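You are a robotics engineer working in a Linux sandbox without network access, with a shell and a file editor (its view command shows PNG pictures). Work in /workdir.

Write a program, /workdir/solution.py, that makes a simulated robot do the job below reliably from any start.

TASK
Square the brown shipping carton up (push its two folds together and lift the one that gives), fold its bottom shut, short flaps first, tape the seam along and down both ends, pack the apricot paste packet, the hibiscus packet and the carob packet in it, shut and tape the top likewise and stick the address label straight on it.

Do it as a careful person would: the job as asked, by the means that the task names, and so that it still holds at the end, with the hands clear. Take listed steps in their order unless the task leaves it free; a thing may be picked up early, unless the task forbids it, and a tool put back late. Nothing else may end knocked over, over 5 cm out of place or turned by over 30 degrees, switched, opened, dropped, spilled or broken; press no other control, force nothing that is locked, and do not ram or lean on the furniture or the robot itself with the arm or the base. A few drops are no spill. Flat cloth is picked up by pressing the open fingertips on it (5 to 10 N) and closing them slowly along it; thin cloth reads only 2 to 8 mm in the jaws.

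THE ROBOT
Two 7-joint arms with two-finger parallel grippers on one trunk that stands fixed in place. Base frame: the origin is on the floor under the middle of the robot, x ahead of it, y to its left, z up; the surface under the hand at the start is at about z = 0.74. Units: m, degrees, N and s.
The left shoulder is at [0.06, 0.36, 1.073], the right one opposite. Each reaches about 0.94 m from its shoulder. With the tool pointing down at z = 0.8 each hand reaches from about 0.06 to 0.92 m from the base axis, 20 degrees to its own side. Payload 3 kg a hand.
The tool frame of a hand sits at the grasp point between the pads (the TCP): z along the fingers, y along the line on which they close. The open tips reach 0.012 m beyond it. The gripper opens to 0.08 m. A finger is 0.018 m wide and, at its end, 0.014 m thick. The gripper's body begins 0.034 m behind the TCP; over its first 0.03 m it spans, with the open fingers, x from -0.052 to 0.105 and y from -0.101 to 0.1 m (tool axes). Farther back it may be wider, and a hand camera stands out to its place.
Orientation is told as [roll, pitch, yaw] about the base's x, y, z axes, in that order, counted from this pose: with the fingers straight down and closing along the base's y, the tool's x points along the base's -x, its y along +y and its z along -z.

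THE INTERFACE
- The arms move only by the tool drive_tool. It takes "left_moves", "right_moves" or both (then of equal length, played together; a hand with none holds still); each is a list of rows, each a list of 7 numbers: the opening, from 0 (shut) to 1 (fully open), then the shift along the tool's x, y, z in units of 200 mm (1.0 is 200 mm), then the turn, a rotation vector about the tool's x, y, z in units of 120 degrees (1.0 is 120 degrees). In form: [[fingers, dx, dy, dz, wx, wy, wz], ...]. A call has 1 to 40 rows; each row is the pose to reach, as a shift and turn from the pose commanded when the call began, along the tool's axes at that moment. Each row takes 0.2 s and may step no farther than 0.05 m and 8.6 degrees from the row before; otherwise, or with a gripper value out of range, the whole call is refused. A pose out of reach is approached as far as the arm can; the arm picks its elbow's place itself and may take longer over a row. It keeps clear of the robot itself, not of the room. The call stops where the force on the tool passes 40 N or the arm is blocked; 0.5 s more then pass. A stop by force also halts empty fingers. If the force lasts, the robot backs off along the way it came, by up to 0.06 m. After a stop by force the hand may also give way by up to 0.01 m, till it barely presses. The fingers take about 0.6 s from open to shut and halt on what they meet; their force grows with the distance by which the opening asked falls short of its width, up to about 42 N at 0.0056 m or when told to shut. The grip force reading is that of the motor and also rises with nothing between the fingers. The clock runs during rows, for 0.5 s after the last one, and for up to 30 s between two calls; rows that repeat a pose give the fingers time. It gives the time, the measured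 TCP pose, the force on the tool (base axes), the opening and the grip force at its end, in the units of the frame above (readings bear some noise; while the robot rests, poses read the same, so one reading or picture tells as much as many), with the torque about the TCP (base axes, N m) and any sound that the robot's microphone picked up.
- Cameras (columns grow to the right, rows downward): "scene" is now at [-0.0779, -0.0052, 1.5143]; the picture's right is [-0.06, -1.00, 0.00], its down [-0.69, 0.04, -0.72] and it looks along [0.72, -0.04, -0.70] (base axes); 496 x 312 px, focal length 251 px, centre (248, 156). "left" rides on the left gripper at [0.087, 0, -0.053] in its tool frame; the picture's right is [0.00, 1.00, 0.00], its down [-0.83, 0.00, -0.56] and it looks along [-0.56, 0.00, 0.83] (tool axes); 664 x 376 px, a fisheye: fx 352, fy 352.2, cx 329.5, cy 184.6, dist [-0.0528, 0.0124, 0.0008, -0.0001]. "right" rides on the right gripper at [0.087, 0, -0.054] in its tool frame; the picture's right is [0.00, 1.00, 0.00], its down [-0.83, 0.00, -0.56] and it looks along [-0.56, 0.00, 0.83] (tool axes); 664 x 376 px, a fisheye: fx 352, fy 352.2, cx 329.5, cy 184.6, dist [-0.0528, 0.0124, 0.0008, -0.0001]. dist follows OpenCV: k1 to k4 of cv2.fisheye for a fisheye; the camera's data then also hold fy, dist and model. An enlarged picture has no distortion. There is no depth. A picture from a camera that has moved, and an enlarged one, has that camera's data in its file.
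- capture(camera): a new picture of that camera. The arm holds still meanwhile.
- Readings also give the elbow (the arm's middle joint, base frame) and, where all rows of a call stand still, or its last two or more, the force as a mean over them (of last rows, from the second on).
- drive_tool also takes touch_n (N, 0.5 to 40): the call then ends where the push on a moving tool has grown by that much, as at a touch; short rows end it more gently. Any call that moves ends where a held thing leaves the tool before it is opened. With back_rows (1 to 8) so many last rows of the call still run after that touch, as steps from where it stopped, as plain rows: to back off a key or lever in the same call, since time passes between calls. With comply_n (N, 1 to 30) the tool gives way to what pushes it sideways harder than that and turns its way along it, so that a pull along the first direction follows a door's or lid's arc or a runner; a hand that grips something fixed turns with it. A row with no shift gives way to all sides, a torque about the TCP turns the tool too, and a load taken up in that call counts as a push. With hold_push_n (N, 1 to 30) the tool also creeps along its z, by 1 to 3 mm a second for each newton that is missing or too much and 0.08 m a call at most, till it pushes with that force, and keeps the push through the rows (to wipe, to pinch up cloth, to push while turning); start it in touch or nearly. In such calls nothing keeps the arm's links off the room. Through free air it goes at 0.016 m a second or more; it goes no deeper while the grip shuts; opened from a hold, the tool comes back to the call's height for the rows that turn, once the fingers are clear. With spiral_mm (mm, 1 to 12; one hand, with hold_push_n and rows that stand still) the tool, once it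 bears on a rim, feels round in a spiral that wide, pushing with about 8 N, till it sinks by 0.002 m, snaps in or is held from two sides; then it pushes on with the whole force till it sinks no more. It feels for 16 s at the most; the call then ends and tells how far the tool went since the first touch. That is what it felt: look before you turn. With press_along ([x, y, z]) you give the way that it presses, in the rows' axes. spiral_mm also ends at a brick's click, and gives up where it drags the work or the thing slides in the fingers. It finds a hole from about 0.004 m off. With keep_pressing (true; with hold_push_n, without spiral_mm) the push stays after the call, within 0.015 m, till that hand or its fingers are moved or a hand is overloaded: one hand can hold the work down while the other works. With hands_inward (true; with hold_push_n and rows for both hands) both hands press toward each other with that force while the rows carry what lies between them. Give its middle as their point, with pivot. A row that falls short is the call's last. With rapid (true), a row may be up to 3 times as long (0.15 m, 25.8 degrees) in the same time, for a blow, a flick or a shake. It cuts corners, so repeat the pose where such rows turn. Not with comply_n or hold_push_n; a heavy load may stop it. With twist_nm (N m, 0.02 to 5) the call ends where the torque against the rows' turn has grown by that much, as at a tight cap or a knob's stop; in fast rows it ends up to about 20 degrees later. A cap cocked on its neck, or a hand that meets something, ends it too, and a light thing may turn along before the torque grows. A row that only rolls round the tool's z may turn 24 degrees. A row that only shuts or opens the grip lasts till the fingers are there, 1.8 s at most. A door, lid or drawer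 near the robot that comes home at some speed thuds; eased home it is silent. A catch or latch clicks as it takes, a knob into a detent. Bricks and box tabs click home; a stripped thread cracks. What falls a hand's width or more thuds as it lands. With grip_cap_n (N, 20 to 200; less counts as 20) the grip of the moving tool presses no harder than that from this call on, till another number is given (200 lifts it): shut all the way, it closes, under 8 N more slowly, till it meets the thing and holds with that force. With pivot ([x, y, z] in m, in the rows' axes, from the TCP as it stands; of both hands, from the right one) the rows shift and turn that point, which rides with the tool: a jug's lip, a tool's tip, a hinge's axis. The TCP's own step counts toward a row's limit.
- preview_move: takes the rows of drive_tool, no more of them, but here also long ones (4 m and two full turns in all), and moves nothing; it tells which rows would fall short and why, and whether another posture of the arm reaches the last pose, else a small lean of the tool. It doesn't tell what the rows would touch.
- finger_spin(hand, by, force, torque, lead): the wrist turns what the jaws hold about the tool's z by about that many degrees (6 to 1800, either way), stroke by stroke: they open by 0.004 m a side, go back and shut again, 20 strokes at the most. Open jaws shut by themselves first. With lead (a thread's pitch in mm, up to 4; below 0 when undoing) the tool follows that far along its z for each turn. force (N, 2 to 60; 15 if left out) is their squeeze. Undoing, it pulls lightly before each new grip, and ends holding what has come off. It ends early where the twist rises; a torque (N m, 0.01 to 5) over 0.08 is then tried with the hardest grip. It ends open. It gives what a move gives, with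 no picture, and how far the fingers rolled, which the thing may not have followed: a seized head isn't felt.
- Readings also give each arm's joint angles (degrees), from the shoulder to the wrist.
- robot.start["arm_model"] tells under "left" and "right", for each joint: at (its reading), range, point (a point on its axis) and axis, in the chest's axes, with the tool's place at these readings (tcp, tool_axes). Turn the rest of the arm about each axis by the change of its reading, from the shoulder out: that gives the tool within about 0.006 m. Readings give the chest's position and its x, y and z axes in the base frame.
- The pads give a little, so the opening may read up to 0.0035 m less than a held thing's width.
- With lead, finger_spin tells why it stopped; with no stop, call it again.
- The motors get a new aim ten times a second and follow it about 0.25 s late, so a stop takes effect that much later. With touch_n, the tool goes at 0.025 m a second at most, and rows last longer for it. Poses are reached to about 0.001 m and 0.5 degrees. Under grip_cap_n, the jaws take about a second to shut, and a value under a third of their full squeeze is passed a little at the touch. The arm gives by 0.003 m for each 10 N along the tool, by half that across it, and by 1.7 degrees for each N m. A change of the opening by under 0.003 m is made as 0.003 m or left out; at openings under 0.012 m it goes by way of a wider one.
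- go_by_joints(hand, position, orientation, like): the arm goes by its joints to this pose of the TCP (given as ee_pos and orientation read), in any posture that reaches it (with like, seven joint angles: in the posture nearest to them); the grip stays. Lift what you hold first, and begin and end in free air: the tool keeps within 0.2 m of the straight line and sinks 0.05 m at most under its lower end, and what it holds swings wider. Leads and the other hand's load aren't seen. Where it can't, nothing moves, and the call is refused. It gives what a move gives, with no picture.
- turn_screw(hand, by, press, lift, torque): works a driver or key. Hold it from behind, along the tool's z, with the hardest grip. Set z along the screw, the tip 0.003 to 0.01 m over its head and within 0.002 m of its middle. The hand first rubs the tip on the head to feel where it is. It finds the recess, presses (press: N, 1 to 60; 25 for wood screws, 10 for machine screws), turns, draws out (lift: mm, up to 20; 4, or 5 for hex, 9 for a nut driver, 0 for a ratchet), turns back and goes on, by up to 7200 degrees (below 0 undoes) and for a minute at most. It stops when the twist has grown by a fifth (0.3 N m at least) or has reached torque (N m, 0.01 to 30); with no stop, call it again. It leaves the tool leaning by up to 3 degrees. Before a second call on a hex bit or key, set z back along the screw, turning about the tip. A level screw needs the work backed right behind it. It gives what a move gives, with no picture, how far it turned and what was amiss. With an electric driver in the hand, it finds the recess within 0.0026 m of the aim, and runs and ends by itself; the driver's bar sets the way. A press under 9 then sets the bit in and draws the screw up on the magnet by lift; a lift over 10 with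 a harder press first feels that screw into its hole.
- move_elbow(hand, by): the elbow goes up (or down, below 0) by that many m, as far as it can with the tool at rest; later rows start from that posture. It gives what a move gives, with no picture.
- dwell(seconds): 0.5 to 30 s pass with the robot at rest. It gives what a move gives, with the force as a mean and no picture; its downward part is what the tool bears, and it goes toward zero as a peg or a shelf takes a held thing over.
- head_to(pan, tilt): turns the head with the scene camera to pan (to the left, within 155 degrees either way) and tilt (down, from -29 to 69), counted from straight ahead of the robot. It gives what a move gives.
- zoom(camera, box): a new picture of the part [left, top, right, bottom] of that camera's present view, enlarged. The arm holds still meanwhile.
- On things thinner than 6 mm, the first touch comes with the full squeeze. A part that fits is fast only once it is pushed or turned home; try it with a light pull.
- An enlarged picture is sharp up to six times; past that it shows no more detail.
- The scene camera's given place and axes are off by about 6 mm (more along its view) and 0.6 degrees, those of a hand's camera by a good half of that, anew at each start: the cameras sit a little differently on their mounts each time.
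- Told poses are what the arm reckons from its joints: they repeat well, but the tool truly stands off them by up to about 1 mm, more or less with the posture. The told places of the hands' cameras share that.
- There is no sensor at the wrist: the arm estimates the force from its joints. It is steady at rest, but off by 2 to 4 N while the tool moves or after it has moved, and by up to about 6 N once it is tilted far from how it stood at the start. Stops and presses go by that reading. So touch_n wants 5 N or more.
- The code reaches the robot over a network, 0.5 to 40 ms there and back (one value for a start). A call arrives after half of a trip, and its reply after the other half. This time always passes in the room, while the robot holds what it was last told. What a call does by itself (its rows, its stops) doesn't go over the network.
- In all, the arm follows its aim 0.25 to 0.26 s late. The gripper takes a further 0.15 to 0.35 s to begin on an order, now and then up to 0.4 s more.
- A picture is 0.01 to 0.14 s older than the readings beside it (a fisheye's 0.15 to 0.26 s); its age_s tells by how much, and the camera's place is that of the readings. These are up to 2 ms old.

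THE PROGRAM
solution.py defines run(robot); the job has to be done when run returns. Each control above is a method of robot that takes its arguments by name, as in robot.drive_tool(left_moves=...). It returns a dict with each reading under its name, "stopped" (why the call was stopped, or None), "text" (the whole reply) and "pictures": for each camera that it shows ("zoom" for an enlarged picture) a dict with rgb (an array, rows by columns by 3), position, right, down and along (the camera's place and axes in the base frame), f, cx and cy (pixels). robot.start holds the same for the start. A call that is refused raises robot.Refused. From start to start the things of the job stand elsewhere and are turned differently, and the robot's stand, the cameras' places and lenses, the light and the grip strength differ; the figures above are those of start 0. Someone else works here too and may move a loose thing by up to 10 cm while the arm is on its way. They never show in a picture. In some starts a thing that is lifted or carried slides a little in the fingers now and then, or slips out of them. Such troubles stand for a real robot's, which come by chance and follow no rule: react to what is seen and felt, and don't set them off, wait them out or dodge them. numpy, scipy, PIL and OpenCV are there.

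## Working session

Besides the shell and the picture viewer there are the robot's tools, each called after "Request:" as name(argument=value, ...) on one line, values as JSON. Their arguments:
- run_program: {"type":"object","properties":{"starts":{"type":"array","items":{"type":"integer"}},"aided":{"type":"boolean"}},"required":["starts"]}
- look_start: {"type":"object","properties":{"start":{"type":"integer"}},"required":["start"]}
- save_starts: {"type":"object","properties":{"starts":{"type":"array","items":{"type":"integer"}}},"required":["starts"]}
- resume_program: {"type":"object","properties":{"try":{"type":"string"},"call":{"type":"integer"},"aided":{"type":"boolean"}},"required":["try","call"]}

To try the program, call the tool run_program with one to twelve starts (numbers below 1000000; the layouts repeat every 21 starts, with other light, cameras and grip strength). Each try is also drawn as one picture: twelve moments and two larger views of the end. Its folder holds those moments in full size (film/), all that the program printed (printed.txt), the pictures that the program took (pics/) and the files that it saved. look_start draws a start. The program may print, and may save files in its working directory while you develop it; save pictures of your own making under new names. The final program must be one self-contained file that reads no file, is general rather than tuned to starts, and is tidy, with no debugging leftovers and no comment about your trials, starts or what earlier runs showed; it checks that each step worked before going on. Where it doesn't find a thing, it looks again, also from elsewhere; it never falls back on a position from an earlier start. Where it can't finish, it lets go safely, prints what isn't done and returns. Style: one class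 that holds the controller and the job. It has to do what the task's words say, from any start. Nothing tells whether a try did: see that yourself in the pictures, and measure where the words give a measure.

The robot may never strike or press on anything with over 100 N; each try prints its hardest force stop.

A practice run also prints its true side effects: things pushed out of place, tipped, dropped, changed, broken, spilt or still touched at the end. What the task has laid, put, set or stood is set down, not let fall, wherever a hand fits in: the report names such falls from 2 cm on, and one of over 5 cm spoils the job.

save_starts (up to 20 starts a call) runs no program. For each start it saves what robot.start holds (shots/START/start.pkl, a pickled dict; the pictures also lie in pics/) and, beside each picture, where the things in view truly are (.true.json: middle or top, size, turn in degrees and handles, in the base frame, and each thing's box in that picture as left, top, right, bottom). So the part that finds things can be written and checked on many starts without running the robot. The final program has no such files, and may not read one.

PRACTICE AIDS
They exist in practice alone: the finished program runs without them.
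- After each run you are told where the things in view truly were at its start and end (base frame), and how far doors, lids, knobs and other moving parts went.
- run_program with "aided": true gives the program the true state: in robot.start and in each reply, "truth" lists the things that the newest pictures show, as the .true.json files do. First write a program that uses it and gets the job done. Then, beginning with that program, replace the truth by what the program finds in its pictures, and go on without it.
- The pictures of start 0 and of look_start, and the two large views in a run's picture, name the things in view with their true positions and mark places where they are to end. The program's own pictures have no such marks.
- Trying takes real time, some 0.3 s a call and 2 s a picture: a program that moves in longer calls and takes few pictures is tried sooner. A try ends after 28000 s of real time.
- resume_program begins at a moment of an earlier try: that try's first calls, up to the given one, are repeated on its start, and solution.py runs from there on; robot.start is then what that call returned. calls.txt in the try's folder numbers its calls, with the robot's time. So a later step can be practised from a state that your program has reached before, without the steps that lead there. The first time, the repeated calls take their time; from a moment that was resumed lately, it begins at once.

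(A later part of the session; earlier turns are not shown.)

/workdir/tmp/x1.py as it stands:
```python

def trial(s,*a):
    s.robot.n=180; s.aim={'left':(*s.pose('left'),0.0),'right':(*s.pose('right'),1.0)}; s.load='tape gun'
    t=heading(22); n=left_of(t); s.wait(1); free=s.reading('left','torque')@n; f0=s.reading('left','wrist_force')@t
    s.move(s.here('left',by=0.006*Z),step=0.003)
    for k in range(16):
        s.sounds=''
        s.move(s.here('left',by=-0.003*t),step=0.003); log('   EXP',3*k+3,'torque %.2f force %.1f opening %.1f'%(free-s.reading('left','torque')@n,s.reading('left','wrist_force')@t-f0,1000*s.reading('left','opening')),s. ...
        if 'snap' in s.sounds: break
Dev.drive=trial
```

```bash
cd /workdir && sed -n 1,400p solution.py
```

```text
"""Makes up a flat shipping carton, packs three packets in it, tapes it shut and labels it, with two arms.

Things are found by fitting coloured models to the cameras' pictures. A place is (x, y, yaw) on the table;
lengths are in m, angles in degrees and forces in N.
"""
import contextlib
import functools
import itertools
import math

import cv2
import numpy as np
from scipy.optimize import minimize
from scipy.spatial.transform import Rotation

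X, Y, Z = np.eye(3)
TOOL_DOWN = np.diag([-1.0, 1.0, -1.0])
HANDS = ("left", "right")
SHOULDER = {"left": np.array([0.06, 0.36, 1.073]), "right": np.array([0.06, -0.36, 1.073])}
MIRROR = {"left": np.array([1.0, 1, 1]), "right": np.array([1.0, -1, 1])}
JOINT_LOW = np.array([-164.0, -99, -164, 30, -164, -33, -209])
JOINT_HIGH = np.array([164.0, 99, 164, 174, 164, 179, 119])


def vec(*values):
    return np.array(values, float)


def sin(deg):
    return math.sin(math.radians(deg))


def cos(deg):
    return math.cos(math.radians(deg))


def unit(v):
    return v / math.hypot(*v)


def heading(deg):
    return vec(cos(deg), sin(deg), 0)


def yaw_of(v):
    return math.degrees(math.atan2(v[1], v[0]))


def wrap(deg, period=360):
    return (deg + period / 2) % period - period / 2


def left_of(v):
    return vec(-v[1], v[0], 0)


def flat(v):
    return vec(v[0], v[1], 0)


def turn(axis, deg):
    return cv2.Rodrigues(axis * (math.radians(deg) / math.hypot(*axis)))[0]


def axes(z, x):
    """Tool axes with the fingers along z and the camera towards x."""
    z = unit(z)
    x = unit(x - z * (x @ z))
    return np.column_stack([x, np.cross(z, x), z])


def leaning(d, deg, camera=1):
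    """Fingers down and leaning towards d, side by side across d; camera on the side of d or opposite."""
    return axes(d * sin(deg) - Z * cos(deg), camera * (d * cos(deg) + Z * sin(deg)))


def placing(point, R, tool_point):
    """The pose with axes R that brings a point of the tool to a point of the room."""
    return np.asarray(point, float) - R @ np.asarray(tool_point, float), R


def beads(a, b, count, radius):
    """Spheres on a line, as rows of x, y, z, radius."""
    return vec(*a, radius) + np.arange(count)[:, None] / (count - 1) * vec(*np.subtract(b, a), 0)


PALM = np.vstack([beads((0, -0.077, -0.06), (0, 0.077, -0.06), 5, 0.03), beads((0, 0, -0.11), (0, 0, -0.25), 4, 0.05),
                  beads((0.04, 0, -0.07), (0.087, 0, -0.055), 2, 0.022), (-0.04, 0, -0.057, 0.02)])


def fingers(jaws):
    return np.array([(0, side * (0.04 * jaws + y), z, radius) for side in (-1, 1)
                     for y, z, radius in ((0.007, 0.002, 0.011), (0.013, -0.014, 0.013), (0.019, -0.03, 0.016))])


def links(q):
    """Axes of the left arm's upper arm, forearm and its bowed end, and the places of its elbow and wrist."""
    upper = turn(Z, -q[0]) @ turn(Y, q[1]) @ turn(Z, -q[2])
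    lower = upper @ turn(Y, q[3])
    elbow = SHOULDER["left"] + upper @ vec(0.0825, 0, 0.316)
    return upper, lower, lower @ turn(Z, -q[4]), elbow, elbow + lower @ vec(-0.0825, 0, 0.384)


def forward(hand, q):
    """The tool pose at the given joint angles."""
    bow, wrist = links(q)[2::2]
    flange, mirror = bow @ turn(Y, q[5]), MIRROR[hand]
    return (wrist + flange @ vec(-0.088, 0, 0.207)) * mirror, mirror[:, None] * (flange @ turn(Z, -q[6])) * mirror


def postures(hand, p, R):
    """All joint solutions of a tool pose, sampled along the last joint: angles, elbow tilts, elbows, wrists, forearm ends."""
    mirror = MIRROR[hand]
    p, R, shoulder = p * mirror, mirror[:, None] * R * mirror, SHOULDER["left"]
    q7 = np.radians(np.tile(np.arange(JOINT_LOW[6] + 2, JOINT_HIGH[6], 3.0), 2))
    branch = np.repeat([1.0, -1.0], len(q7) // 2)
    x6, z6 = np.outer(np.cos(q7), R[:, 0]) + np.outer(np.sin(q7), R[:, 1]), R[:, 2]
    d = p - 0.207 * z6 + 0.088 * x6 - shoulder
    upper, lower = math.hypot(0.316, 0.0825), math.hypot(0.384, 0.0825)
    crank = math.atan2(0.0825, 0.316)
    with np.errstate(invalid="ignore", divide="ignore"):
        q4 = np.arccos(((d * d).sum(1) - upper ** 2 - lower ** 2) / (2 * upper * lower))
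        q4 += crank + math.atan2(0.0825, 0.384)
        dx, dz = upper * np.sin(crank - q4) - 0.0825, upper * np.cos(crank - q4) + 0.384
        along, side = d @ z6, (d * x6).sum(1)
        q6 = branch * np.arccos(dz / np.hypot(along, side)) - np.arctan2(side, along)
        c6, s6, c4, s4 = (f(a)[:, None] for a in (q6, q4) for f in (np.cos, np.sin))
        z4, x5 = c6 * z6 - s6 * x6, c6 * x6 + s6 * z6
        x4 = (d - dz[:, None] * z4) / dx[:, None]
        y4 = np.cross(z4, x4)
        q5 = np.arctan2(-(x5 * y4).sum(1), (x5 * x4).sum(1))
        z3, x3 = c4 * z4 - s4 * x4, c4 * x4 + s4 * z4
        sign = np.where(y4[:, 1] * z3[:, 0] - y4[:, 0] * z3[:, 1] < 0, -1.0, 1.0)
        q2, q1 = sign * np.arccos(z3[:, 2]), np.arctan2(-sign * z3[:, 1], sign * z3[:, 0])
        y2 = np.column_stack([np.sin(q1), np.cos(q1), 0 * q1])
        q3 = np.arctan2(-(x3 * y2).sum(1), (x3 * np.cross(y2, z3)).sum(1))
        q = np.degrees(np.column_stack([q1, q2, q3, q4, q5, q6, q7]))
        q[:, 5] = wrap(q[:, 5] - 73) + 73
        ok = ((q > JOINT_LOW) & (q < JOINT_HIGH)).all(1)
        elbow = shoulder + 0.316 * z3 + 0.0825 * x3
        level = np.cross(Z, d)
        tilt = np.degrees(np.arccos(np.clip((y4 * level).sum(1) / np.linalg.norm(level, axis=1), -1, 1)))
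    wrist = (d + shoulder)[ok]
    return q[ok], tilt[ok], elbow[ok] * mirror, wrist * mirror, (wrist - 0.08 * np.cross(z6, x6[ok])) * mirror


def strains(q, tilt):
    """How awkward postures are: elbow swung out, joints near their ends, arm stretched, wrist straight or folded right back."""
    room = np.minimum(q - JOINT_LOW, JOINT_HIGH - q)
    return ((tilt / 45) ** 2 + np.clip(1 - room / vec(20, 20, 20, 25, 20, 20, 25), 0, 1) ** 2 @ vec(2, 2, 2, 7, 2, 2, 2)
            + np.clip(1 - q[:, 5] / 25, 0, 2) ** 2 + (np.maximum(q[:, 5] - 135, 0) / 8) ** 2 + (q[:, 0] / 150) ** 2 + (q[:, 2] / 90) ** 2)


def easing(hand, p):
    """The level direction from a point towards the middle of an arm's reach."""
    inward = flat(SHOULDER[hand] - p)
    return unit(inward) * (1 if np.linalg.norm(inward) > 0.33 else -1)


def spheres(hand, q, jaws):
    """The arm and its hand at the given joint angles, as rows of x, y, z, radius."""
    upper, lower, bow, elbow, wrist = links(q)
    inner, axle = -bow[:, 1], 0.08 * heading(90 - q[0])
    arm = np.vstack([beads(SHOULDER["left"] - axle, SHOULDER["left"] + axle, 2, 0.06), beads(SHOULDER["left"], elbow, 4, 0.07),
                     beads(elbow - 0.06 * upper[:, 1], elbow + 0.06 * upper[:, 1], 2, 0.057),
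                     beads(elbow, wrist - 0.24 * lower[:, 2], 3, 0.06), beads(wrist, wrist + 0.08 * inner, 2, 0.052),
                     beads(wrist - 0.18 * lower[:, 2] + 0.05 * inner, wrist - 0.05 * lower[:, 2] + 0.09 * inner, 3, 0.037)])
    return np.vstack([arm * (*MIRROR[hand], 1), carried(np.vstack([PALM, fingers(jaws)]), *forward(hand, q))])


def carried(balls, p, R):
    return np.column_stack([p + balls[:, :3] @ R.T, balls[:, 3]])


def gap(a, b):
    return (np.linalg.norm(a[:, None, :3] - b[:, :3], axis=2) - a[:, 3:] - b[:, 3]).min()


def clash(a, b):
    """How far the spheres of two arms come inside the room that the robot keeps free round their links."""
    a, b = (np.column_stack([balls[:, :3], balls[:, 3] + 0.018 * (balls[:, 3] > 0.035)]) for balls in (a, b))
    return (min(0, gap(a, b)) / 0.01) ** 2


def clearances(balls, blocks):
    """The least distance of spheres from each block: rows of x, y, yaw, middle and half sizes, as for block()."""
    dx, dy, up = balls[:, :1] - blocks[:, 0], balls[:, 1:2] - blocks[:, 1], balls[:, 2:3] - TABLE + 0 * blocks[:, 0]
    c, s = np.cos(np.radians(blocks[:, 2])), np.sin(np.radians(blocks[:, 2]))
    outside = abs(np.dstack([c * dx + s * dy, c * dy - s * dx, up]) - blocks[:, 3:6]) - blocks[:, 6:]
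    return (np.linalg.norm(np.maximum(outside, 0), axis=2) + np.minimum(outside.max(2), 0) - balls[:, 3:]).min(0)


TABLE, TABLE_WIDTH, TABLE_DEPTH, WORK_DEPTH = 0.74, 1.25, 0.85, 0.46
HALF_LONG, HALF_WIDE, WALL, FLAP, BOARD = 0.105, 0.07, 0.101, 0.07, 0.0035
HALF_FLAT, HALF_TUBE = HALF_LONG + HALF_WIDE, WALL / 2 + FLAP
LABEL_LONG, LABEL_WIDE, FEEDER, TRAY = 0.114, 0.076, 0.075, 0.004
CUBE = np.array([(x, y, z) for x in (-1, 1) for y in (-1, 1) for z in (-1, 1)], float)

# Colours as log(red / green), log(blue / green) and log(brightness), each counted from the table's own.
PALETTE = {"table": [(0, 0, 0), (0, -0.02, -0.6)],
           "grey": [(0.15, 0.08, -0.15), (0.15, 0.07, 0.5)],
           "dark": [(0.09, 0.15, -0.75), (0.12, 0.05, -1.4)],
           "brown": [(0.36, -0.26, -0.1), (0.5, -0.5, -0.2), (0.48, -0.3, -0.8)],
           "orange": [(0.64, -1.1, -0.4), (0.62, -0.85, -0.45)],
           "red": [(1.35, -0.1, -0.6), (1.0, 0.12, -0.5)]}

# Colours as ranges of the first two, for things that have to be told from duller surroundings of the same hue.
RANGES = {"amber": ((0.4, -2), (1.0, -0.52)), "crimson": ((0.58, -0.14), (3, 1)), "cocoa": ((0.31, -0.52), (0.75, -0.04))}


def project(picture, points):
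    d = points - picture["position"]
    x, y, z = d @ picture["right"], d @ picture["down"], d @ picture["along"]
    scale = 1 / np.maximum(z, 1e-3)
    if picture.get("model") == "fisheye":
        r = np.hypot(x, y) + 1e-9
        angle = np.arctan2(r, z)
        scale = angle * np.polyval([*picture["dist"][::-1], 1], angle ** 2) / r
    return np.stack([picture["cx"] + picture["f"] * x * scale, picture["cy"] + picture.get("fy", picture["f"]) * y * scale], -1)


def shifted(picture, R, by):
    """The same picture with its camera turned by R about the origin and then moved."""
    return {**picture, **{key: R @ picture[key] for key in ("right", "down", "along")}, "position": R @ picture["position"] + by}


def tints(rgb):
    logs = np.log(cv2.GaussianBlur(rgb.astype(np.float32), (0, 0), 0.9) + 5)
    return np.dstack([logs[..., 0] - logs[..., 1], logs[..., 2] - logs[..., 1], logs.mean(2)])


def table_tint(picture):
    """The table is the largest greenish surface in view."""
    pixels = tints(picture["rgb"]).reshape(-1, 3)
    pixels = pixels[(pixels[:, 2] > 3.6) & (pixels[:, 1] < 0.15)]
    tint = np.median(pixels[pixels[:, 0] < np.percentile(pixels[:, 0], 4)], 0)
    for _ in range(4):
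        tint = np.median(pixels[np.hypot(*(pixels - tint)[:, :2].T) < 0.07], 0)
    return tint


def chart(picture, tint, blind, table, centre, span, pitch, blur=0.1):
    """A picture redrawn on the level plane through centre: for each colour +1 where it shows, -1 where another does,
    and 0 where nothing is seen, the spheres in blind are in the way or the view passes in front of the table."""
    steps, eye = np.arange(-span, span, pitch), np.asarray(picture["position"])
    points = centre + steps[None, :, None] * X + steps[:, None, None] * Y
    pixels = project(picture, points).astype(np.float32)
    seen = cv2.remap(np.ones(picture["rgb"].shape[:2], np.float32), pixels, None, cv2.INTER_NEAREST)
    rays = (points - eye) / np.linalg.norm(points - eye, axis=2, keepdims=True)
    for *ball, radius in blind:
        seen[rays @ (ball - eye) > math.sqrt(max(1e-6, (ball - eye) @ (ball - eye) - radius ** 2))] = 0
    if table is not None:
        seen[(eye + rays * (TABLE - eye[2]) / rays[..., 2:] - table) @ heading(table[2]) < -0.01] = 0
    shades = cv2.remap(tints(picture["rgb"]), pixels, None, cv2.INTER_LINEAR) - np.float32(tint)
    apart = {colour: np.min([np.linalg.norm((shades - np.float32(sample)) * np.float32((1, 1, 0.3)), axis=2)
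                             for sample in samples], 0) for colour, samples in PALETTE.items()}
    best, second = np.sort(list(apart.values()), 0)[:2]
    view = {colour: seen * cv2.GaussianBlur(np.tanh((np.where(d > best, best, second) - d) / 0.06), (0, 0), blur) for colour, d in apart.items()}
    for colour, (low, high) in RANGES.items():
        inside = np.minimum(shades[..., :2] - np.float32(low), np.float32(high) - shades[..., :2]).min(2)
        view[colour] = seen * cv2.morphologyEx(np.tanh(inside / 0.04), cv2.MORPH_CLOSE, np.ones((5 if pitch < 0.002 else 1,) * 2))
    view["pale"] = -np.maximum(view["dark"], view["table"])
    view["card"] = np.maximum(view["brown"], view["orange"])
    view["blank"] = -np.maximum(view["card"], view["table"])
    view["table"] = np.maximum(view["table"], -0.1)
    view["crack"] = seen * np.maximum(0, cv2.GaussianBlur(shades[..., 2], (0, 0), 0.006 / pitch) - shades[..., 2])
    return {"eye": eye, "corner": centre - (span, span, 0), "pitch": pitch, "seen": seen, **view}


def stencils(view, parts):
    """For each colour the pixels of a chart that convex parts (colour, corners) cover; later parts hide earlier ones."""
    canvas, colours = np.zeros(view["seen"].shape, np.uint8), list(dict(parts))
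    for colour, corners in parts:
        rays = corners - view["eye"]
        cast = view["eye"] - view["corner"] + rays * ((view["corner"][2] - view["eye"][2]) / rays[:, 2:])
        outline = cv2.convexHull(np.round(cast[:, :2] * 16 / view["pitch"]).astype(np.int32))
        cv2.fillConvexPoly(canvas, outline, 1 + colours.index(colour), shift=4)
    return {colour: (canvas == 1 + k).view(np.uint8) for k, colour in enumerate(colours)}


def agreement(views, parts):
    """The area over which the charts show the parts' colours, less that over which they show others."""
    return sum(cv2.mean(view[colour], mask)[0] * cv2.countNonZero(mask) * view["pitch"] ** 2
               for view in views for colour, mask in stencils(view, parts).items())


def likeness(views, parts):
    """1 where the parts show in their colours and those end at their edges, 0 or less where they don't show."""
    score = seen = whole = 0
    for view in views:
        rim = np.ones((1 + 2 * round(0.01 / view["pitch"]),) * 2, np.uint8)
        for colour, mask in stencils(view, parts).items():
            inside, around = mask > 0, cv2.dilate(mask, rim) > mask
            score += view[colour][inside].sum() - (view[colour] + view["seen"])[around].sum() * inside.sum() / max(1, around.sum())
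            seen += view["seen"][inside].sum()
            whole += inside.sum() / len(views)
    return score / max(seen, 0.6 * whole, 1)


def descend(cost, guess, steps, tries=400):
    """The values near a guess at which a cost is least."""
    steps = np.asarray(steps, float)
    for scale in (1, 0.4):
        simplex = np.vstack([guess, guess + scale * np.diag(steps)]) / steps
        guess = steps * minimize(lambda values: cost(*values * steps), simplex[0], method="Nelder-Mead",
                                 options={"initial_simplex": simplex, "xatol": 0.02, "fatol": 1e9, "maxfev": tries}).x
    return guess


def fit(views, model, guess, steps=(0.01, 0.01, 5, 12, 12)):
    return descend(lambda *values: -agreement(views, model(*values)), vec(*guess), steps[:len(guess)])


def search(views, model, colour, size, allowed, yaws=range(0, 360, 10), extra=()):
    """Fits of a model to the likeliest patches of a colour that are about size across; allowed(x, y) tells where."""
    def turned(x, y, *_):
        return max(((x, y, yaw, *extra) for yaw in yaws), key=lambda seed: agreement(views, model(*seed)))

    pitch, corner = views[0]["pitch"], views[0]["corner"]
    patches = np.maximum(sum(view[colour] for view in views) / np.maximum(1, sum(view["seen"] for view in views)), 0)
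    patches = cv2.GaussianBlur(patches, (0, 0), size / pitch / 3) - cv2.GaussianBlur(patches, (0, 0), size / pitch)
    rows, columns = np.nonzero((patches == cv2.dilate(patches, np.ones((9, 9)))) & (patches > 0.03))
    peaks = [corner[:2] + pitch * vec(columns[k], rows[k]) for k in np.argsort(-patches[rows, columns])]
    seeds = [turned(*peak) for peak in [peak for peak in peaks if allowed(*peak)][:8]]
    seeds.sort(key=lambda seed: -likeness(views, model(*seed)))
    return [fit(views, model, turned(*fit(views, model, seed))) for seed in seeds[:3]]


def block(x, y, yaw, middle, half):
    """Corners of a block whose middle is given in the frame that stands on the table at x, y, turned by yaw."""
    return vec(x, y, TABLE) + (CUBE * half + middle) @ turn(Z, yaw).T


def outline(place, half):
    """Points round a rectangle just over the table, as spheres of no size."""
    corners = block(*place, (0, 0, 0.01), (*half, 0))[[0, 2, 6, 4]]
    return np.vstack([beads(a, b, 15, 0) for a, b in zip(corners, np.roll(corners, 1, 0))])


def disc(x, y, radius, low, high):
    return np.array([(x + radius * cos(a), y + radius * sin(a), TABLE + z) for a in range(0, 360, 20) for z in (low, high)])


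def table_model(x, y, yaw):
    """x, y: the middle of the front edge; yaw: from there to the back."""
    return [("table", block(x, y, yaw, (TABLE_DEPTH / 2, 0, -0.01), (TABLE_DEPTH / 2, TABLE_WIDTH / 2, 0.01)))]


def flat_model(x, y, yaw, raised_mm=0.0):
    return [("brown", block(x, y, yaw, (0, 0, 0.006 + raised_mm / 1000), (*half, 0.006)))
            for half in ((HALF_FLAT, WALL / 2), (HALF_FLAT - 0.005, HALF_TUBE - 0.001))]


def slots_model(x, y, yaw):
    """The slots between the upper layer's flaps: they lie nearer to the fold that stays on the table."""
    return [("crack", block(x, y, yaw, (HALF_WIDE - HALF_LONG, side * 0.085, 0.011), (0.007, 0.03, 0))) for side in (-1, 1)]


def run_in(angle):
    """How far the fold that stays down is pushed along the table while the short walls rise by angle."""
    return min(0.08, 2 * HALF_WIDE * (1 - cos(angle)))


def tube_model(x, y, yaw, angle):
    """x, y, yaw: the place of the flat carton from which the tube would have been raised."""
    angle = min(angle, 120)
    bottom = block(x, y, yaw, (run_in(angle) - HALF_WIDE, 0, 0), (HALF_LONG + 0.002, HALF_TUBE - 0.001, 0))
    return [("brown", np.vstack([bottom, bottom + 2 * HALF_WIDE * (heading(yaw) * cos(angle) + Z * sin(angle)) + 2 * BOARD * Z]))]


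def possible(rim, *bends):
    """The nearest bends that the flaps can have: those of the bottom, which is up at the higher rim, are never spread."""
    return np.clip(bends, 0 if rim > TABLE + WALL + FLAP / 2 else -60, 90)


def box_model(rim):
    """The carton standing up to rim, its short and long flaps bent inwards from upright by so many degrees."""
    def model(x, y, yaw, *bends):
        half_height, (short, long) = (rim - TABLE) / 2, possible(rim, *bends)
        parts = [block(x, y, yaw, (0, 0, half_height), (HALF_LONG + BOARD, HALF_WIDE + BOARD, half_height))]
        for side in range(4):
            half, width, bend = (HALF_WIDE, HALF_LONG, long) if side % 2 else (HALF_LONG, HALF_WIDE, short)
            out = heading(yaw + 90 * side)
            up = Z * cos(bend) - out * sin(bend)
            parts.append(vec(x, y, rim) + out * (half + BOARD / 2) + up * FLAP / 2
                         + CUBE @ [up * FLAP / 2, left_of(out) * width, np.cross(up, left_of(out)) * BOARD / 2])
        return [("card", part) for part in parts]
    return model


def gun_model(x, y, yaw):
    """x, y: the middle of the roll; yaw: from the handle to the head."""
    return [("red", block(x, y, yaw, (-0.126, -0.022, 0.029), (0.064, 0.011, 0.015))),
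            ("orange", disc(x, y, 0.053, 0.025, 0.053)), ("red", disc(x, y, 0.036, 0.056, 0.058))]


def label_model(x, y, yaw):
    """x, y: the middle of the label; yaw: from its free end to the feeder's back."""
    return [("dark", block(x, y, yaw, (0.028, 0, FEEDER / 2), (0.052, 0.056, FEEDER / 2))),
            ("pale", block(x, y, yaw, (0.003, 0, FEEDER), (LABEL_LONG / 2 + 0.003, LABEL_WIDE / 2 + 0.002, 0)))]
```

```bash
cd /workdir && grep -n "def " src/e_steps.py && sed -n '/def tape_seam/,/def pack/p' src/e_steps.py | head -330
```

```text
4:    def squeeze(self, k):
8:    def drag(self, places):
20:    def see_tube(self, *guesses):
31:    def lay_out(self):
45:    def squeeze_folds(self, fold, u):
56:    def raise_walls(self, way, u):
65:    def square_up(self):
89:    def tumble(self, start, shape):
101:    def stand_up(self):
105:    def turn_over(self):
111:    def bring(self, goal, sides):
132:    def spread_flaps(self, place, half):
140:    def open_long_flaps(self):
147:    def open_short_flaps(self):
154:    def fold_short_flaps(self):
167:    def fold_long_flaps(self):
192:    def take(self, name, grasps, widths, force):
206:    def check_load(self):
210:    def check_gun(self, seated):
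218:    def put_back(self):
228:    def pack(self, name):
248:    def steady(self, top, options, points, spring=0):
265:    def let_go(self):
269:    def best_gun_way(self, top):
271:        def cost(way):
278:    def tape(self):
301:    def run_tape(self, place, top, droop):
306:        def gun(*point):
309:        def roll(*points):
312:        def astray(*point):
317:        def pried(by=0.00025):
320:        def tape_wall(s, begin, finish, lean, most, cant=0):
337:        def press_top(point):
376:    def peel_label(self):
390:    def stick_label(self):
419:    def find_carton(self):
424:    def find_things(self):
437:    def back_off(self):
457:    def steps(self):
467:    def attempt(self, what, step):
481:    def work(self):
```

```bash
cd /workdir && cat dev/x1.py; cat dev/exp.sh; ls runs/098_start67 runs/098_start67/pics; cat runs/098_start67/printed.txt | tail -40; cat runs/097_start67/printed.txt | tail -30
```

```text
def run(robot):
    j=Dev(robot); j.load='tape gun'; j.aim['left']=(*j.pose('left'),0.0); j.aim['right']=(*j.pose('right'),1.0)
    p,R=j.pose('left'); G=R@GUN_AXES.T; t=unit(flat(-G[:,0])); n=left_of(t); w0=j.reading('left','opening')
    def show(tag):
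        print(tag,'open %.1f'%(1000*(j.reading('left','opening')-w0)),'F %.1f'%(j.reading('left','wrist_force')@t),'T %.2f'%(j.reading('left','torque')@n),'in %.1f down %.1f'%(1000*(p-j.pose('left')[0])@t,1000*(p-j.pose('left')[0])[2]),'q7 %.0f'%j.reading('left','joint angles')[6],j.sounds); j.sounds=''
    def at(d,h,more=0):
        roller=p+G@(ROLLER-GRIP); T=turn(n,more)
        return {'left':(roller-d*t-h*Z+T@(p-roller),T@R,0.0)}
    print('grip',j.reading('left','grip_force'),'lean %.1f'%math.degrees(math.acos(-G[2,0]))); show('start')
    room=JOINT_HIGH[6]-2-j.reading('left','joint angles')[6]; more=float(np.clip(room/1.5,-2,6)); d=0
    for _ in range(10):
        d+=0.002; j.move(at(d,0,more),step=0.003,exact=False); show('push')
        if j.reading('left','opening')>w0+0.0002: break
    STROKE
    j.move(at(d-0.008,0.032,more),step=0.003,exact=False); show('off')
    j.move(at(d-0.004,0.032,-17),swing=2,exact=False); show('cut')
    j.move(at(d-0.04,0.026,-17),step=0.004,exact=False); show('away')
    j.move(at(d-0.06,0.0,-17),step=0.01,exact=False)
    j.move(moved(at(d-0.06,0.0,-17),0.08*n),step=0.01,exact=False); j.wait(0.5)
    robot.capture(camera='left')
#!/bin/bash
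# exp.sh file : a dev build whose run() is the given experiment on the state of layout 4
cd /workdir; cat src/head.py src/a_geo.py src/a_see.py src/b_poses.py src/c_arms.py src/d_look.py src/e_steps.py dev/dbg.py $1 > solution.py; python3 -c "import ast;ast.parse(open('solution.py').read())"
runs/098_start67:
calls.txt
film
film.png
log.txt
pics
printed.txt
solution.py

runs/098_start67/pics:
255_left.json
255_left.png
grip 19.6 lean 50.1
start open 0.0 F 1.7 T -0.11 in 0.0 down 0.0 q7 115 
push open 0.0 F 0.8 T -0.43 in -1.2 down 2.8 q7 116 
push open 0.0 F 2.2 T -0.28 in 1.4 down 2.8 q7 116 
push open 0.0 F 1.8 T -0.16 in 3.1 down 2.9 q7 115 
push open 0.0 F 1.6 T -0.46 in 4.7 down 2.8 q7 115 
push open 0.0 F 3.2 T -0.52 in 6.4 down 3.3 q7 114 
push open 0.0 F 3.1 T -0.40 in 7.9 down 3.4 q7 114 
push open 0.2 F 5.0 T -0.53 in 9.9 down 2.6 q7 113 
stroke open 3.5 F 8.6 T -0.63 in 33.9 down 32.8 q7 107 heard: snap
off open 3.5 F 0.3 T -0.18 in 3.1 down 34.7 q7 114 
cut open 3.5 F 2.2 T -0.36 in 53.8 down 7.6 q7 89 
away open 3.5 F -0.9 T 0.01 in 17.6 down 1.3 q7 95 
Could not tape the bottom: the tape did not stick to the far end
Could not tape the bottom: the tape did not stick to the far end
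Could not tape the bottom: the tape did not stick to the far end
Could not tape the bottom: the tape did not stick to the far end
Not done: tape the bottom; turn the carton over; open the long flaps; open the short flaps; pack the apricot paste packet; pack the hibiscus packet; pack the carob packet; fold the top's short flaps; fold the top's long flaps; tape the top; peel the label off; stick the label on
```

```bash
cd /workdir && sed -n 188,500p src/e_steps.py
```

```text
            raise RuntimeError("the long flaps did not stay down")

    # ---------------------------------------------------------------- things in the hand

    def take(self, name, grasps, widths, force):
        """Closes the left hand on a thing and gives the goals that lift it."""
        if self.load:
            self.put_back()
        over, *down, goal, raised, lifted = self.reach_for(name, grasps)
        self.move(over, step=0.015, swing=5)
        self.move(*down, step=0.01, touch_n=10)
        self.move(goal, rest=5, grip_cap_n=force)
        if not widths[0] < self.reading("left", "opening") < widths[1]:
            raise RuntimeError(f"the jaws missed the {name}")
        self.load = name
        self.homes.setdefault(name, (goal, lifted))
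        return raised, lifted

    def check_load(self):
        if self.reading("left", "opening") < 0.015:
            raise RuntimeError(f"the {self.load} has slipped out")

    def check_gun(self, seated):
        """Gives the angle by which the gun has drooped since it was taken, if that is small."""
        self.check_load()
        droop = self.see_droop() - seated
        if abs(droop) > 7.5:
            raise RuntimeError("the tape gun has slid in the jaws")
        return max(0, droop - 1)

    def put_back(self):
        """Sets what the left hand holds down where it was first taken from; if it has slid, it meets the table early."""
        goal, lifted = self.homes[self.load]
        self.approach(lifted, goal, height=1.13)
        with contextlib.suppress(RuntimeError):
            self.move(moved(goal, 0.003 * Z), step=0.008, swing=5, touch_n=14)
        self.load = None
        self.move(self.here("left", jaws=0.8), rest=3, exact=False)
        self.move(self.here("left", back=0.08), exact=False)

    def pack(self, name):
        if name in self.places:
            self.park("right")
            self.move(*self.take(name, lambda place: packet_grasps(place, PACKETS[name][3]), (0.024, 0.058), 20), step=0.008)
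            self.rise("left", height=0.98)
            self.check_load()
            self.measure_box(self.box, *self.bends)
            goal = packing(self.box, *SLOTS[name])
            self.approach(moved(goal, 0.18 * Z), goal, height=0.98)
            self.move(moved(goal, 0.08 * Z))
            self.move(goal, step=0.008)
            self.check_load()
            self.load = None
            del self.places[name]
            self.move(moved(goal, jaws=0.76), rest=4)
            self.withdraw("left", 0.05 * Z, step=0.015)
            self.withdraw("left", 0.15 * Z)

    # ---------------------------------------------------------------- the tape

    def steady(self, top, options, points, spring=0):
        """Holds the carton down with the right hand, clear of the gun at the given points. On flaps that stand up
        the hand twists by spring as they go down, so that the fingertips ride on them without turning the carton."""
        left = self.sweep("left", [taping(self.box, top, *point) for point in points], gun=True, start=self.reading("left", "joint angles"))[1]
        s, spin, lean, camera = self.steadier(self.box, top, options, left)[1]
        way = [moved(steadying(self.box, top, s, spin - spring * min(1, h / 0.03) ** 2, lean, camera, 1 - spring / 60 * max(0, 1 - (h / 0.03) ** 2)), h * Z)
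               for h in (0.06, 0.03, 0.024, 0.016, 0.008, 0)]
        self.approach(moved(way[0], 0.02 * Z - 0.1 * heading(self.box[2] + 90)), way[-1], height=top + 0.14)
        self.move(way[0])
        free = self.reading("right", "wrist_force")[2]
        self.move(*way, step=0.005, swing=2)
        for depth in (0.005, 0.008, 0.011, 0.014, 0.017, 0.02):
            self.move(moved(way[-1], -depth * Z), step=0.006)
            if self.reading("right", "wrist_force")[2] - free > 14:
                return
        raise RuntimeError("the right hand did not meet the carton's top")

    def let_go(self):
        self.withdraw("right", 0.03 * Z, step=0.01)
        self.withdraw("right", 0.05 * Z - 0.16 * heading(self.box[2] + 90))

    def best_gun_way(self, top):
        """The way that leans as far at the far end as the strength of the grip demands and the arm allows."""
        def cost(way):
            missing = max(0, wanted - way[-1][2])
            return self.sweep("left", [taping(self.box, top, *point) for point in way], gun=True)[0] + missing + 0.2 * way[-1][3]

        wanted = np.interp(self.reading("left", "grip_force"), (22.5, 25, 28, 32), (68, 64, 58, 52))
        return min((gun_way(lean, cant) for lean in range(50, 69, 2) for cant in (0, 4, 8) if lean < wanted + 2), key=cost)

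    def tape(self):
        """Tapes the seam that is on top, unless the flaps are held down already."""
        top = self.rim + (BOARD if self.rim == HIGH_RIM else 0.0005)
        self.see_box(self.box, *self.bends)
        if not self.taped:
            lift, seated = self.take("tape gun", gun_grasps, (0.015, 0.028), 200), self.see_droop()
            self.move(*lift, step=0.008)
            self.check_gun(seated)
            self.rise("left", height=1.13)
            self.gun_way = self.best_gun_way(top)
            self.swing_to("left", *(taping(self.box, top, *point) for point in self.gun_way))
            self.steady(top, AHEAD_OF_GUN, self.gun_way[:5], 11)
            if not near(self.see_carton(lambda *place: box_model(self.rim)(*place, 90, 90), self.box), self.box, 0.015, 6):
                raise RuntimeError("the carton has moved")
            self.run_tape(self.box, top, self.check_gun(seated))
            self.taped = True
            self.park("right")
            self.put_back()
            self.see_box(self.box, 90, 90)
        self.taped = False
        if self.bends[1] < 62:
            raise RuntimeError("the tape does not hold the flaps down")

    def run_tape(self, place, top, droop):
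        """Rolls the gun up the near end, along the seam and down the far end, and tips it there to cut the tape."""
        radius, leg, t = 0.0125, 0.038, heading(place[2])
        n, end, off, width = left_of(t), HALF_LONG + BOARD + radius, np.zeros(3), self.reading("left", "opening")

        def gun(*point):
            return moved(taping(place, top, *point, droop=droop), off)

        def roll(*points):
            self.move(*(gun(*point) for point in points), step=0.003, exact=False)

        def astray(*point):
            """How far the roller really stands from a point."""
            (p, R), (p0, R0, _) = self.pose("left"), taping(place, top, *point, droop=droop)["left"]
            return p - p0 + (R - R0) @ GUN_AXES.T @ (ROLLER - GRIP)

        def pried(by=0.00025):
            return self.reading("left", "opening") > width + by

        def tape_wall(s, begin, finish, lean, most, cant=0):
            """Presses the roller on an end and rolls it along, telling whether the tape ran.
            On the way in, the gun leans on to most as far as the wrist allows, and farther if the push prises the jaws open."""
            roll((s, begin, lean, cant))
            side, free, self.sounds = np.sign(s), self.reading("left", "torque") @ n, ""
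            for _ in range(20):
                force = side * (free - self.reading("left", "torque") @ n) / (self.aim["left"][0][2] - off[2] - top - begin)
                if force > 7.8 or pried(0.004) or "rip" in self.sounds and (force > 5.4 or pried(0.0004 if side > 0 else 0.0001)):
                    break
                room = JOINT_HIGH[6] - 2 - self.reading("left", "joint angles")[6]
                lean = min(most + 4 * (side > 0 and pried(0.0001)), lean + np.clip(room / 1.5, -2, 3))
                off[:] -= side * t * 0.001 * np.clip(5.8 - force, 0.8, 3)
                roll((s, begin, lean, cant))
            off[:] -= t * 0.003 * (side > 0 and pried())
            roll((s, finish, lean, cant))
            return "rip" in self.sounds

        def press_top(point):
            for _ in range(8):
                roll(point)
                missing = 8.3 - (self.reading("left", "wrist_force")[2] - unloaded)
                off[2] -= 0.0003 * missing * (abs(missing) > 1.5)
                if missing < (4 if pried() else 2):
                    return
            raise RuntimeError("the roller did not find the carton's top")

        self.move(gun(*self.gun_way[1]), gun(*self.gun_way[2]), gun(-0.14, -leg, -37), step=0.02)
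        off[:], unloaded = -0.005 * t, np.clip(self.reading("left", "wrist_force")[2], -6, -3)
        if not tape_wall(-end, -leg, -0.004, -37, -37):
            self.move(gun(*self.gun_way[2]), step=0.005)
            raise RuntimeError("the tape did not catch")
        off[:] = t * (astray(-end, 0, -37) @ t)
        roll((-end - 0.001, 0.004, -34), (-end + 0.005, radius + 0.003, -29), (-0.1, radius + 0.004, -25))
        press_top((-0.1, radius, -25))
        roll((-0.075, radius, -25))
        self.let_go()
        for s, lean in ((-0.045, -10), (-0.015, 5), (0.015, 20), (0.045, 35), (0.075, 50), (0.098, 50)):
            press_top((s, radius, lean))
        self.steady(top, BEHIND_GUN, self.gun_way[6:])
        off[2] = astray(0, radius, 50)[2]
        lean, cant = self.gun_way[-1][2:]
        roll((0.104, radius, 50), (end - 0.005, radius + 0.002, 50), (end + 0.009, 0.004, 50), (end + 0.009, -0.012, max(50, lean - 7), cant))
        off[:] += 0.009 * t
        stuck = tape_wall(end, -0.012, -leg - 0.006, max(50, lean - 7), lean, cant)
        off[:] += 0.004 * t
        self.withdraw("left", 0.004 * t, step=0.003)
        self.move(gun(end, -leg - 0.006, 36), swing=2, exact=False)
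        self.move(gun(end + 0.035, -leg, 36), step=0.004, exact=False)
        self.move(gun(end + 0.035, 0.05, 36), step=0.01, exact=False)
        self.let_go()
        self.move(gun(end, 0.13, 20))
        if not stuck or "snap" not in self.sounds:
            raise RuntimeError("the tape was not cut" if stuck else "the tape did not stick to the far end")

    # ---------------------------------------------------------------- the label

    def peel_label(self):
        """Takes the label by its free end and lifts it off the feeder."""
        before, goal, raised, lifted = self.reach_for("label", label_grasps)
        d = heading(self.places["label"][2])
        self.move(before, step=0.02)
        self.move(moved(goal, jaws=0.8), step=0.008)
        self.move(goal, rest=5, grip_cap_n=200)
        self.move(moved(goal, 0.002 * d + 0.015 * Z), moved(goal, 0.012 * d + 0.04 * Z), raised, lifted, step=0.005)
        self.load, self.homes["label"] = "label", (goal, lifted)
        self.park()
        if self.see_label(label_model, self.places["label"], FEEDER)[0] > LIKE:
            self.load = None
            raise RuntimeError("the label stayed on the feeder")

    def stick_label(self):
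        """Lays the label beside the seam, its far edge first, slides the jaws off its near end and presses it on."""
        if self.load:
            self.see_box(self.box, 90, 90)
        centre, t = frame(*self.box)
        place = vec(*(centre - 0.004 * t - 0.022 * left_of(t))[:2], self.box[2])
        hand = min(HANDS, key=lambda hand: self.trouble(dabbing(hand, place, 0.038, 0)) + 2 * (hand == "left"))
        way, dab = [labelling(place, slope) for slope in range(45, -1, -9)], functools.partial(dabbing, hand, place)
        at_hand = self.load and hand == "right"
        if self.load:
            self.approach(moved(way[0], 0.05 * Z), *way, dabbing("right", place, 0.038 if at_hand else -0.045, 0))
            self.move(moved(way[0], 0.008 * Z), step=0.015)
            self.load = None
            self.move(*way, step=0.003)
            self.move(moved(way[-1], 0.002 * Z, jaws=0.16), rest=3)
            self.withdraw("right", 0.008 * Z - 0.031 * t, step=0.004)
            self.move(dabbing("right", place, -0.045, 0.02), step=0.012)
        if not at_hand:
            self.park()
            self.approach(dab(-0.038, 0.04), dab(0.038, 0))
        for s in (-0.038, 0, 0.038):
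            self.move(dab(s, 0.008), dab(s, -0.003), dab(s, -0.003), dab(s, 0.008), step=0.012)
        self.park()
        like, found = self.see_label(stuck_label_model, place, WALL + BOARD)
        if like < LIKE or not near(found, place, 0.025, 7):
            raise RuntimeError("the label does not lie straight on the top")

    # ---------------------------------------------------------------- the job

    def find_carton(self):
        self.find_table([(picture, self.tint[camera], self.blind(camera), None) for camera, picture in self.robot.start["pictures"].items()])
        self.choose_parks()
        self.survey("carton")

    def find_things(self):
        """Finds the rest, the tray being under the packets, and chooses the places for the work."""
        self.survey("label", "tape gun", *PACKETS)
        a, b = max(itertools.combinations([self.places[name] for name in PACKETS], 2), key=lambda ends: math.dist(ends[0][:2], ends[1][:2]))
        self.places["tray"] = vec(*(a + b)[:2] / 2, yaw_of(b - a))
        self.bench = self.best_place(self.bench_cost, (90, 105, 75, 120))
        self.berth = self.best_place(self.berth_cost, (90, 105, 75, 120))
        for lean in (63, 52):
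            self.gun_way = gun_way(lean)
            self.dock = self.best_place(self.dock_cost, (27, 10))
            if sum(self.dock_cost(self.dock)) < 12:
                break

    def back_off(self):
        """Takes the hands out of the way and puts down what the left one holds; the label stays in the right."""
        self.wait(2)
        for hand, (p, _, jaws) in self.here(*HANDS).items():
            if math.dist(self.pose(hand)[0], p) > 0.03:
                self.aim[hand] = (*self.pose(hand), jaws)
        if self.load == "tape gun" and self.aim["right"][0][2] < 1.0:
            self.withdraw("right", 0.04 * Z, step=0.01)
            self.let_go()
            self.park("right")
        if self.load not in (None, "label"):
            if self.reading("left", "opening") > 0.015:
                self.put_back()
            self.load = None
        for hand in HANDS:
            if self.aim[hand][0][2] < 1.05:
                self.move(self.here(hand, jaws=0.0 if self.load else max(0.6, self.aim[hand][2])), rest=3)
                self.move(self.here(hand, back=0.03), step=0.01, exact=False)
        self.park()

    def steps(self):
        return [("find the carton", self.find_carton), ("measure the carton", self.measure_flat),
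                ("find the other things", self.find_things), ("square the carton up", self.square_up),
                ("stand it on its top", self.stand_up), ("fold the bottom's short flaps", self.fold_short_flaps),
                ("fold the bottom's long flaps", self.fold_long_flaps), ("tape the bottom", self.tape), ("turn the carton over", self.turn_over),
                ("open the long flaps", self.open_long_flaps), ("open the short flaps", self.open_short_flaps),
                *((f"pack the {name}", functools.partial(self.pack, name)) for name in PACKETS),
                ("fold the top's short flaps", self.fold_short_flaps), ("fold the top's long flaps", self.fold_long_flaps),
                ("tape the top", self.tape), ("peel the label off", self.peel_label), ("stick the label on", self.stick_label)]

    def attempt(self, what, step):
        """Tries a step a few times, backing off after each failure, and tells whether it worked."""
        for _ in range(4):
            try:
                step()
                return True
            except (RuntimeError, self.robot.Refused) as reason:
                print(f"Could not {what}: {reason}")
            for _ in range(2):
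                with contextlib.suppress(RuntimeError, self.robot.Refused):
                    self.back_off()
                    break
        return False

    def work(self):
        steps = self.steps()
        while steps and self.attempt(*steps[0]):
            del steps[0]
        if self.load:
            with contextlib.suppress(RuntimeError, self.robot.Refused):
                self.put_back()
                self.park()
        print("Not done: " + "; ".join(what for what, _ in steps) if steps else "The carton is packed, taped and labelled.")
```

View /workdir/runs/098_start67/pics/255_left.png

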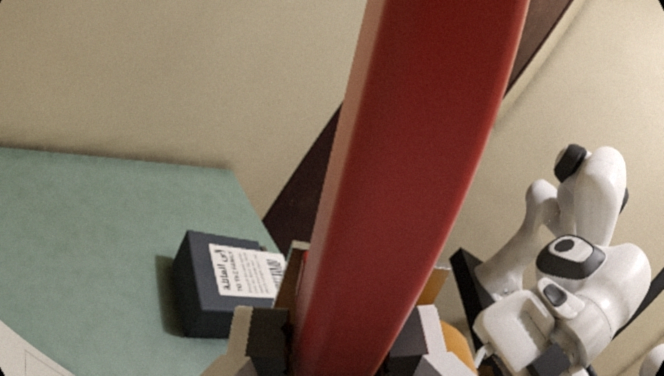

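```bash
cd /workdir && grep -n "GUN_AXES\|^ROLLER\|^GRIP\|ROLLER =\|def gun_\|def tape_" src/*.py | head -40; cat dev/far.sh; sed -n 195,260p runs/097_start67/calls.txt | cut -c1-220
```

```text
src/a_see.py:201:def gun_model(x, y, yaw):
src/b_poses.py:10:ROLLER, GRIP, GUN_TILT = vec(0.104, -0.056, 0), vec(-0.064, -0.022, 0.007), 5
src/b_poses.py:13:GUN_AXES = axes(-X * sin(GUN_TILT) - Z * cos(GUN_TILT), -X)
src/b_poses.py:14:GUN_IN_HAND = carried(GUN, -GRIP @ GUN_AXES, GUN_AXES.T)
src/b_poses.py:118:def gun_grasps(place):
src/b_poses.py:122:        return {"left": (centre + R @ (GRIP + (ahead, aside, 0)) + (TABLE + 0.029 + up) * Z, R @ turn(X, roll) @ GUN_AXES, jaws)}
src/b_poses.py:145:    return {"left": (centre + s * t + aside * left_of(t) + (top + h) * Z + R @ (GRIP - ROLLER), R @ turn(Y, -droop) @ GUN_AXES, 0.0)}
src/b_poses.py:155:def gun_way(lean, cant=0):
src/d_look.py:122:        back = GUN_AXES @ R.T
src/e_steps.py:315:            return p - p0 + (R - R0) @ GUN_AXES.T @ (ROLLER - GRIP)
src/e_steps.py:320:        def tape_wall(s, begin, finish, lean, most, cant=0):
#!/bin/bash
# far.sh run : the far wall of each taping
awk '/tape_wall/ {split($0,a,"L\\["); split(a[2],b," "); if (seen) print; } /steady /{ } /press_top/{seen=1} /STEP/{seen=0; if ($2==7||$2==16) print} /NOTE/{ if (seen && ($0 ~ /rip|snap|reach/) && last ~ /tape_wall/) print } /^#/{last=$0}' /workdir/runs/$1/log.txt | sed 's/attempt.tape.run_tape.//; s/work\.//; s/ t[0-9]* / /; s/tape_wall.roll dr | //; s/||.*HELD red t//; s/tilt.*//; s/q\[\([^ ]* \)\{6\}/q7[/' | cut -c1-150
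195 433.2 s drive_tool
196 435.0 s drive_tool
197 439.5 s drive_tool
198 440.2 s drive_tool
199 440.9 s drive_tool
200 441.6 s drive_tool
201 442.3 s drive_tool
202 446.9 s drive_tool
203 447.6 s drive_tool
204 448.4 s drive_tool
205 449.1 s drive_tool
206 449.8 s drive_tool
207 450.5 s drive_tool
208 451.4 s drive_tool
209 452.1 s drive_tool
210 452.8 s drive_tool
211 453.5 s drive_tool
212 454.2 s drive_tool
213 454.9 s drive_tool
214 455.6 s drive_tool
215 456.3 s drive_tool
216 457.0 s drive_tool
217 457.7 s drive_tool
218 458.4 s drive_tool
219 459.1 s drive_tool
220 459.8 s drive_tool
221 460.5 s drive_tool
222 461.2 s drive_tool
223 461.9 s drive_tool
224 464.6 s drive_tool
225 465.6 s drive_tool
226 468.3 s drive_tool
227 470.6 s drive_tool
228 472.9 s drive_tool
229 474.2 s drive_tool
230 475.9 s drive_tool
231 477.9 s drive_tool
232 480.4 s dwell
233 481.9 s drive_tool
234 483.2 s drive_tool
235 485.5 s drive_tool
236 487.0 s go_by_joints
237 488.3 s go_by_joints
238 489.0 s drive_tool
239 497.6 s drive_tool
240 498.9 s drive_tool
241 500.7 s go_by_joints
242 504.2 s drive_tool
243 508.4 s drive_tool
244 510.1 s drive_tool
245 511.2 s drive_tool
246 512.5 s drive_tool
247 513.6 s drive_tool
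248 515.2 s drive_tool
249 518.2 s go_by_joints
250 518.2 s zoom
251 520.0 s drive_tool
252 523.2 s go_by_joints
253 524.9 s drive_tool
254 525.9 s dwell
255 525.9 s capture
256 528.0 s drive_tool
257 528.7 s drive_tool
258 529.6 s go_by_joints
259 531.3 s drive_tool
260 532.3 s dwell
```

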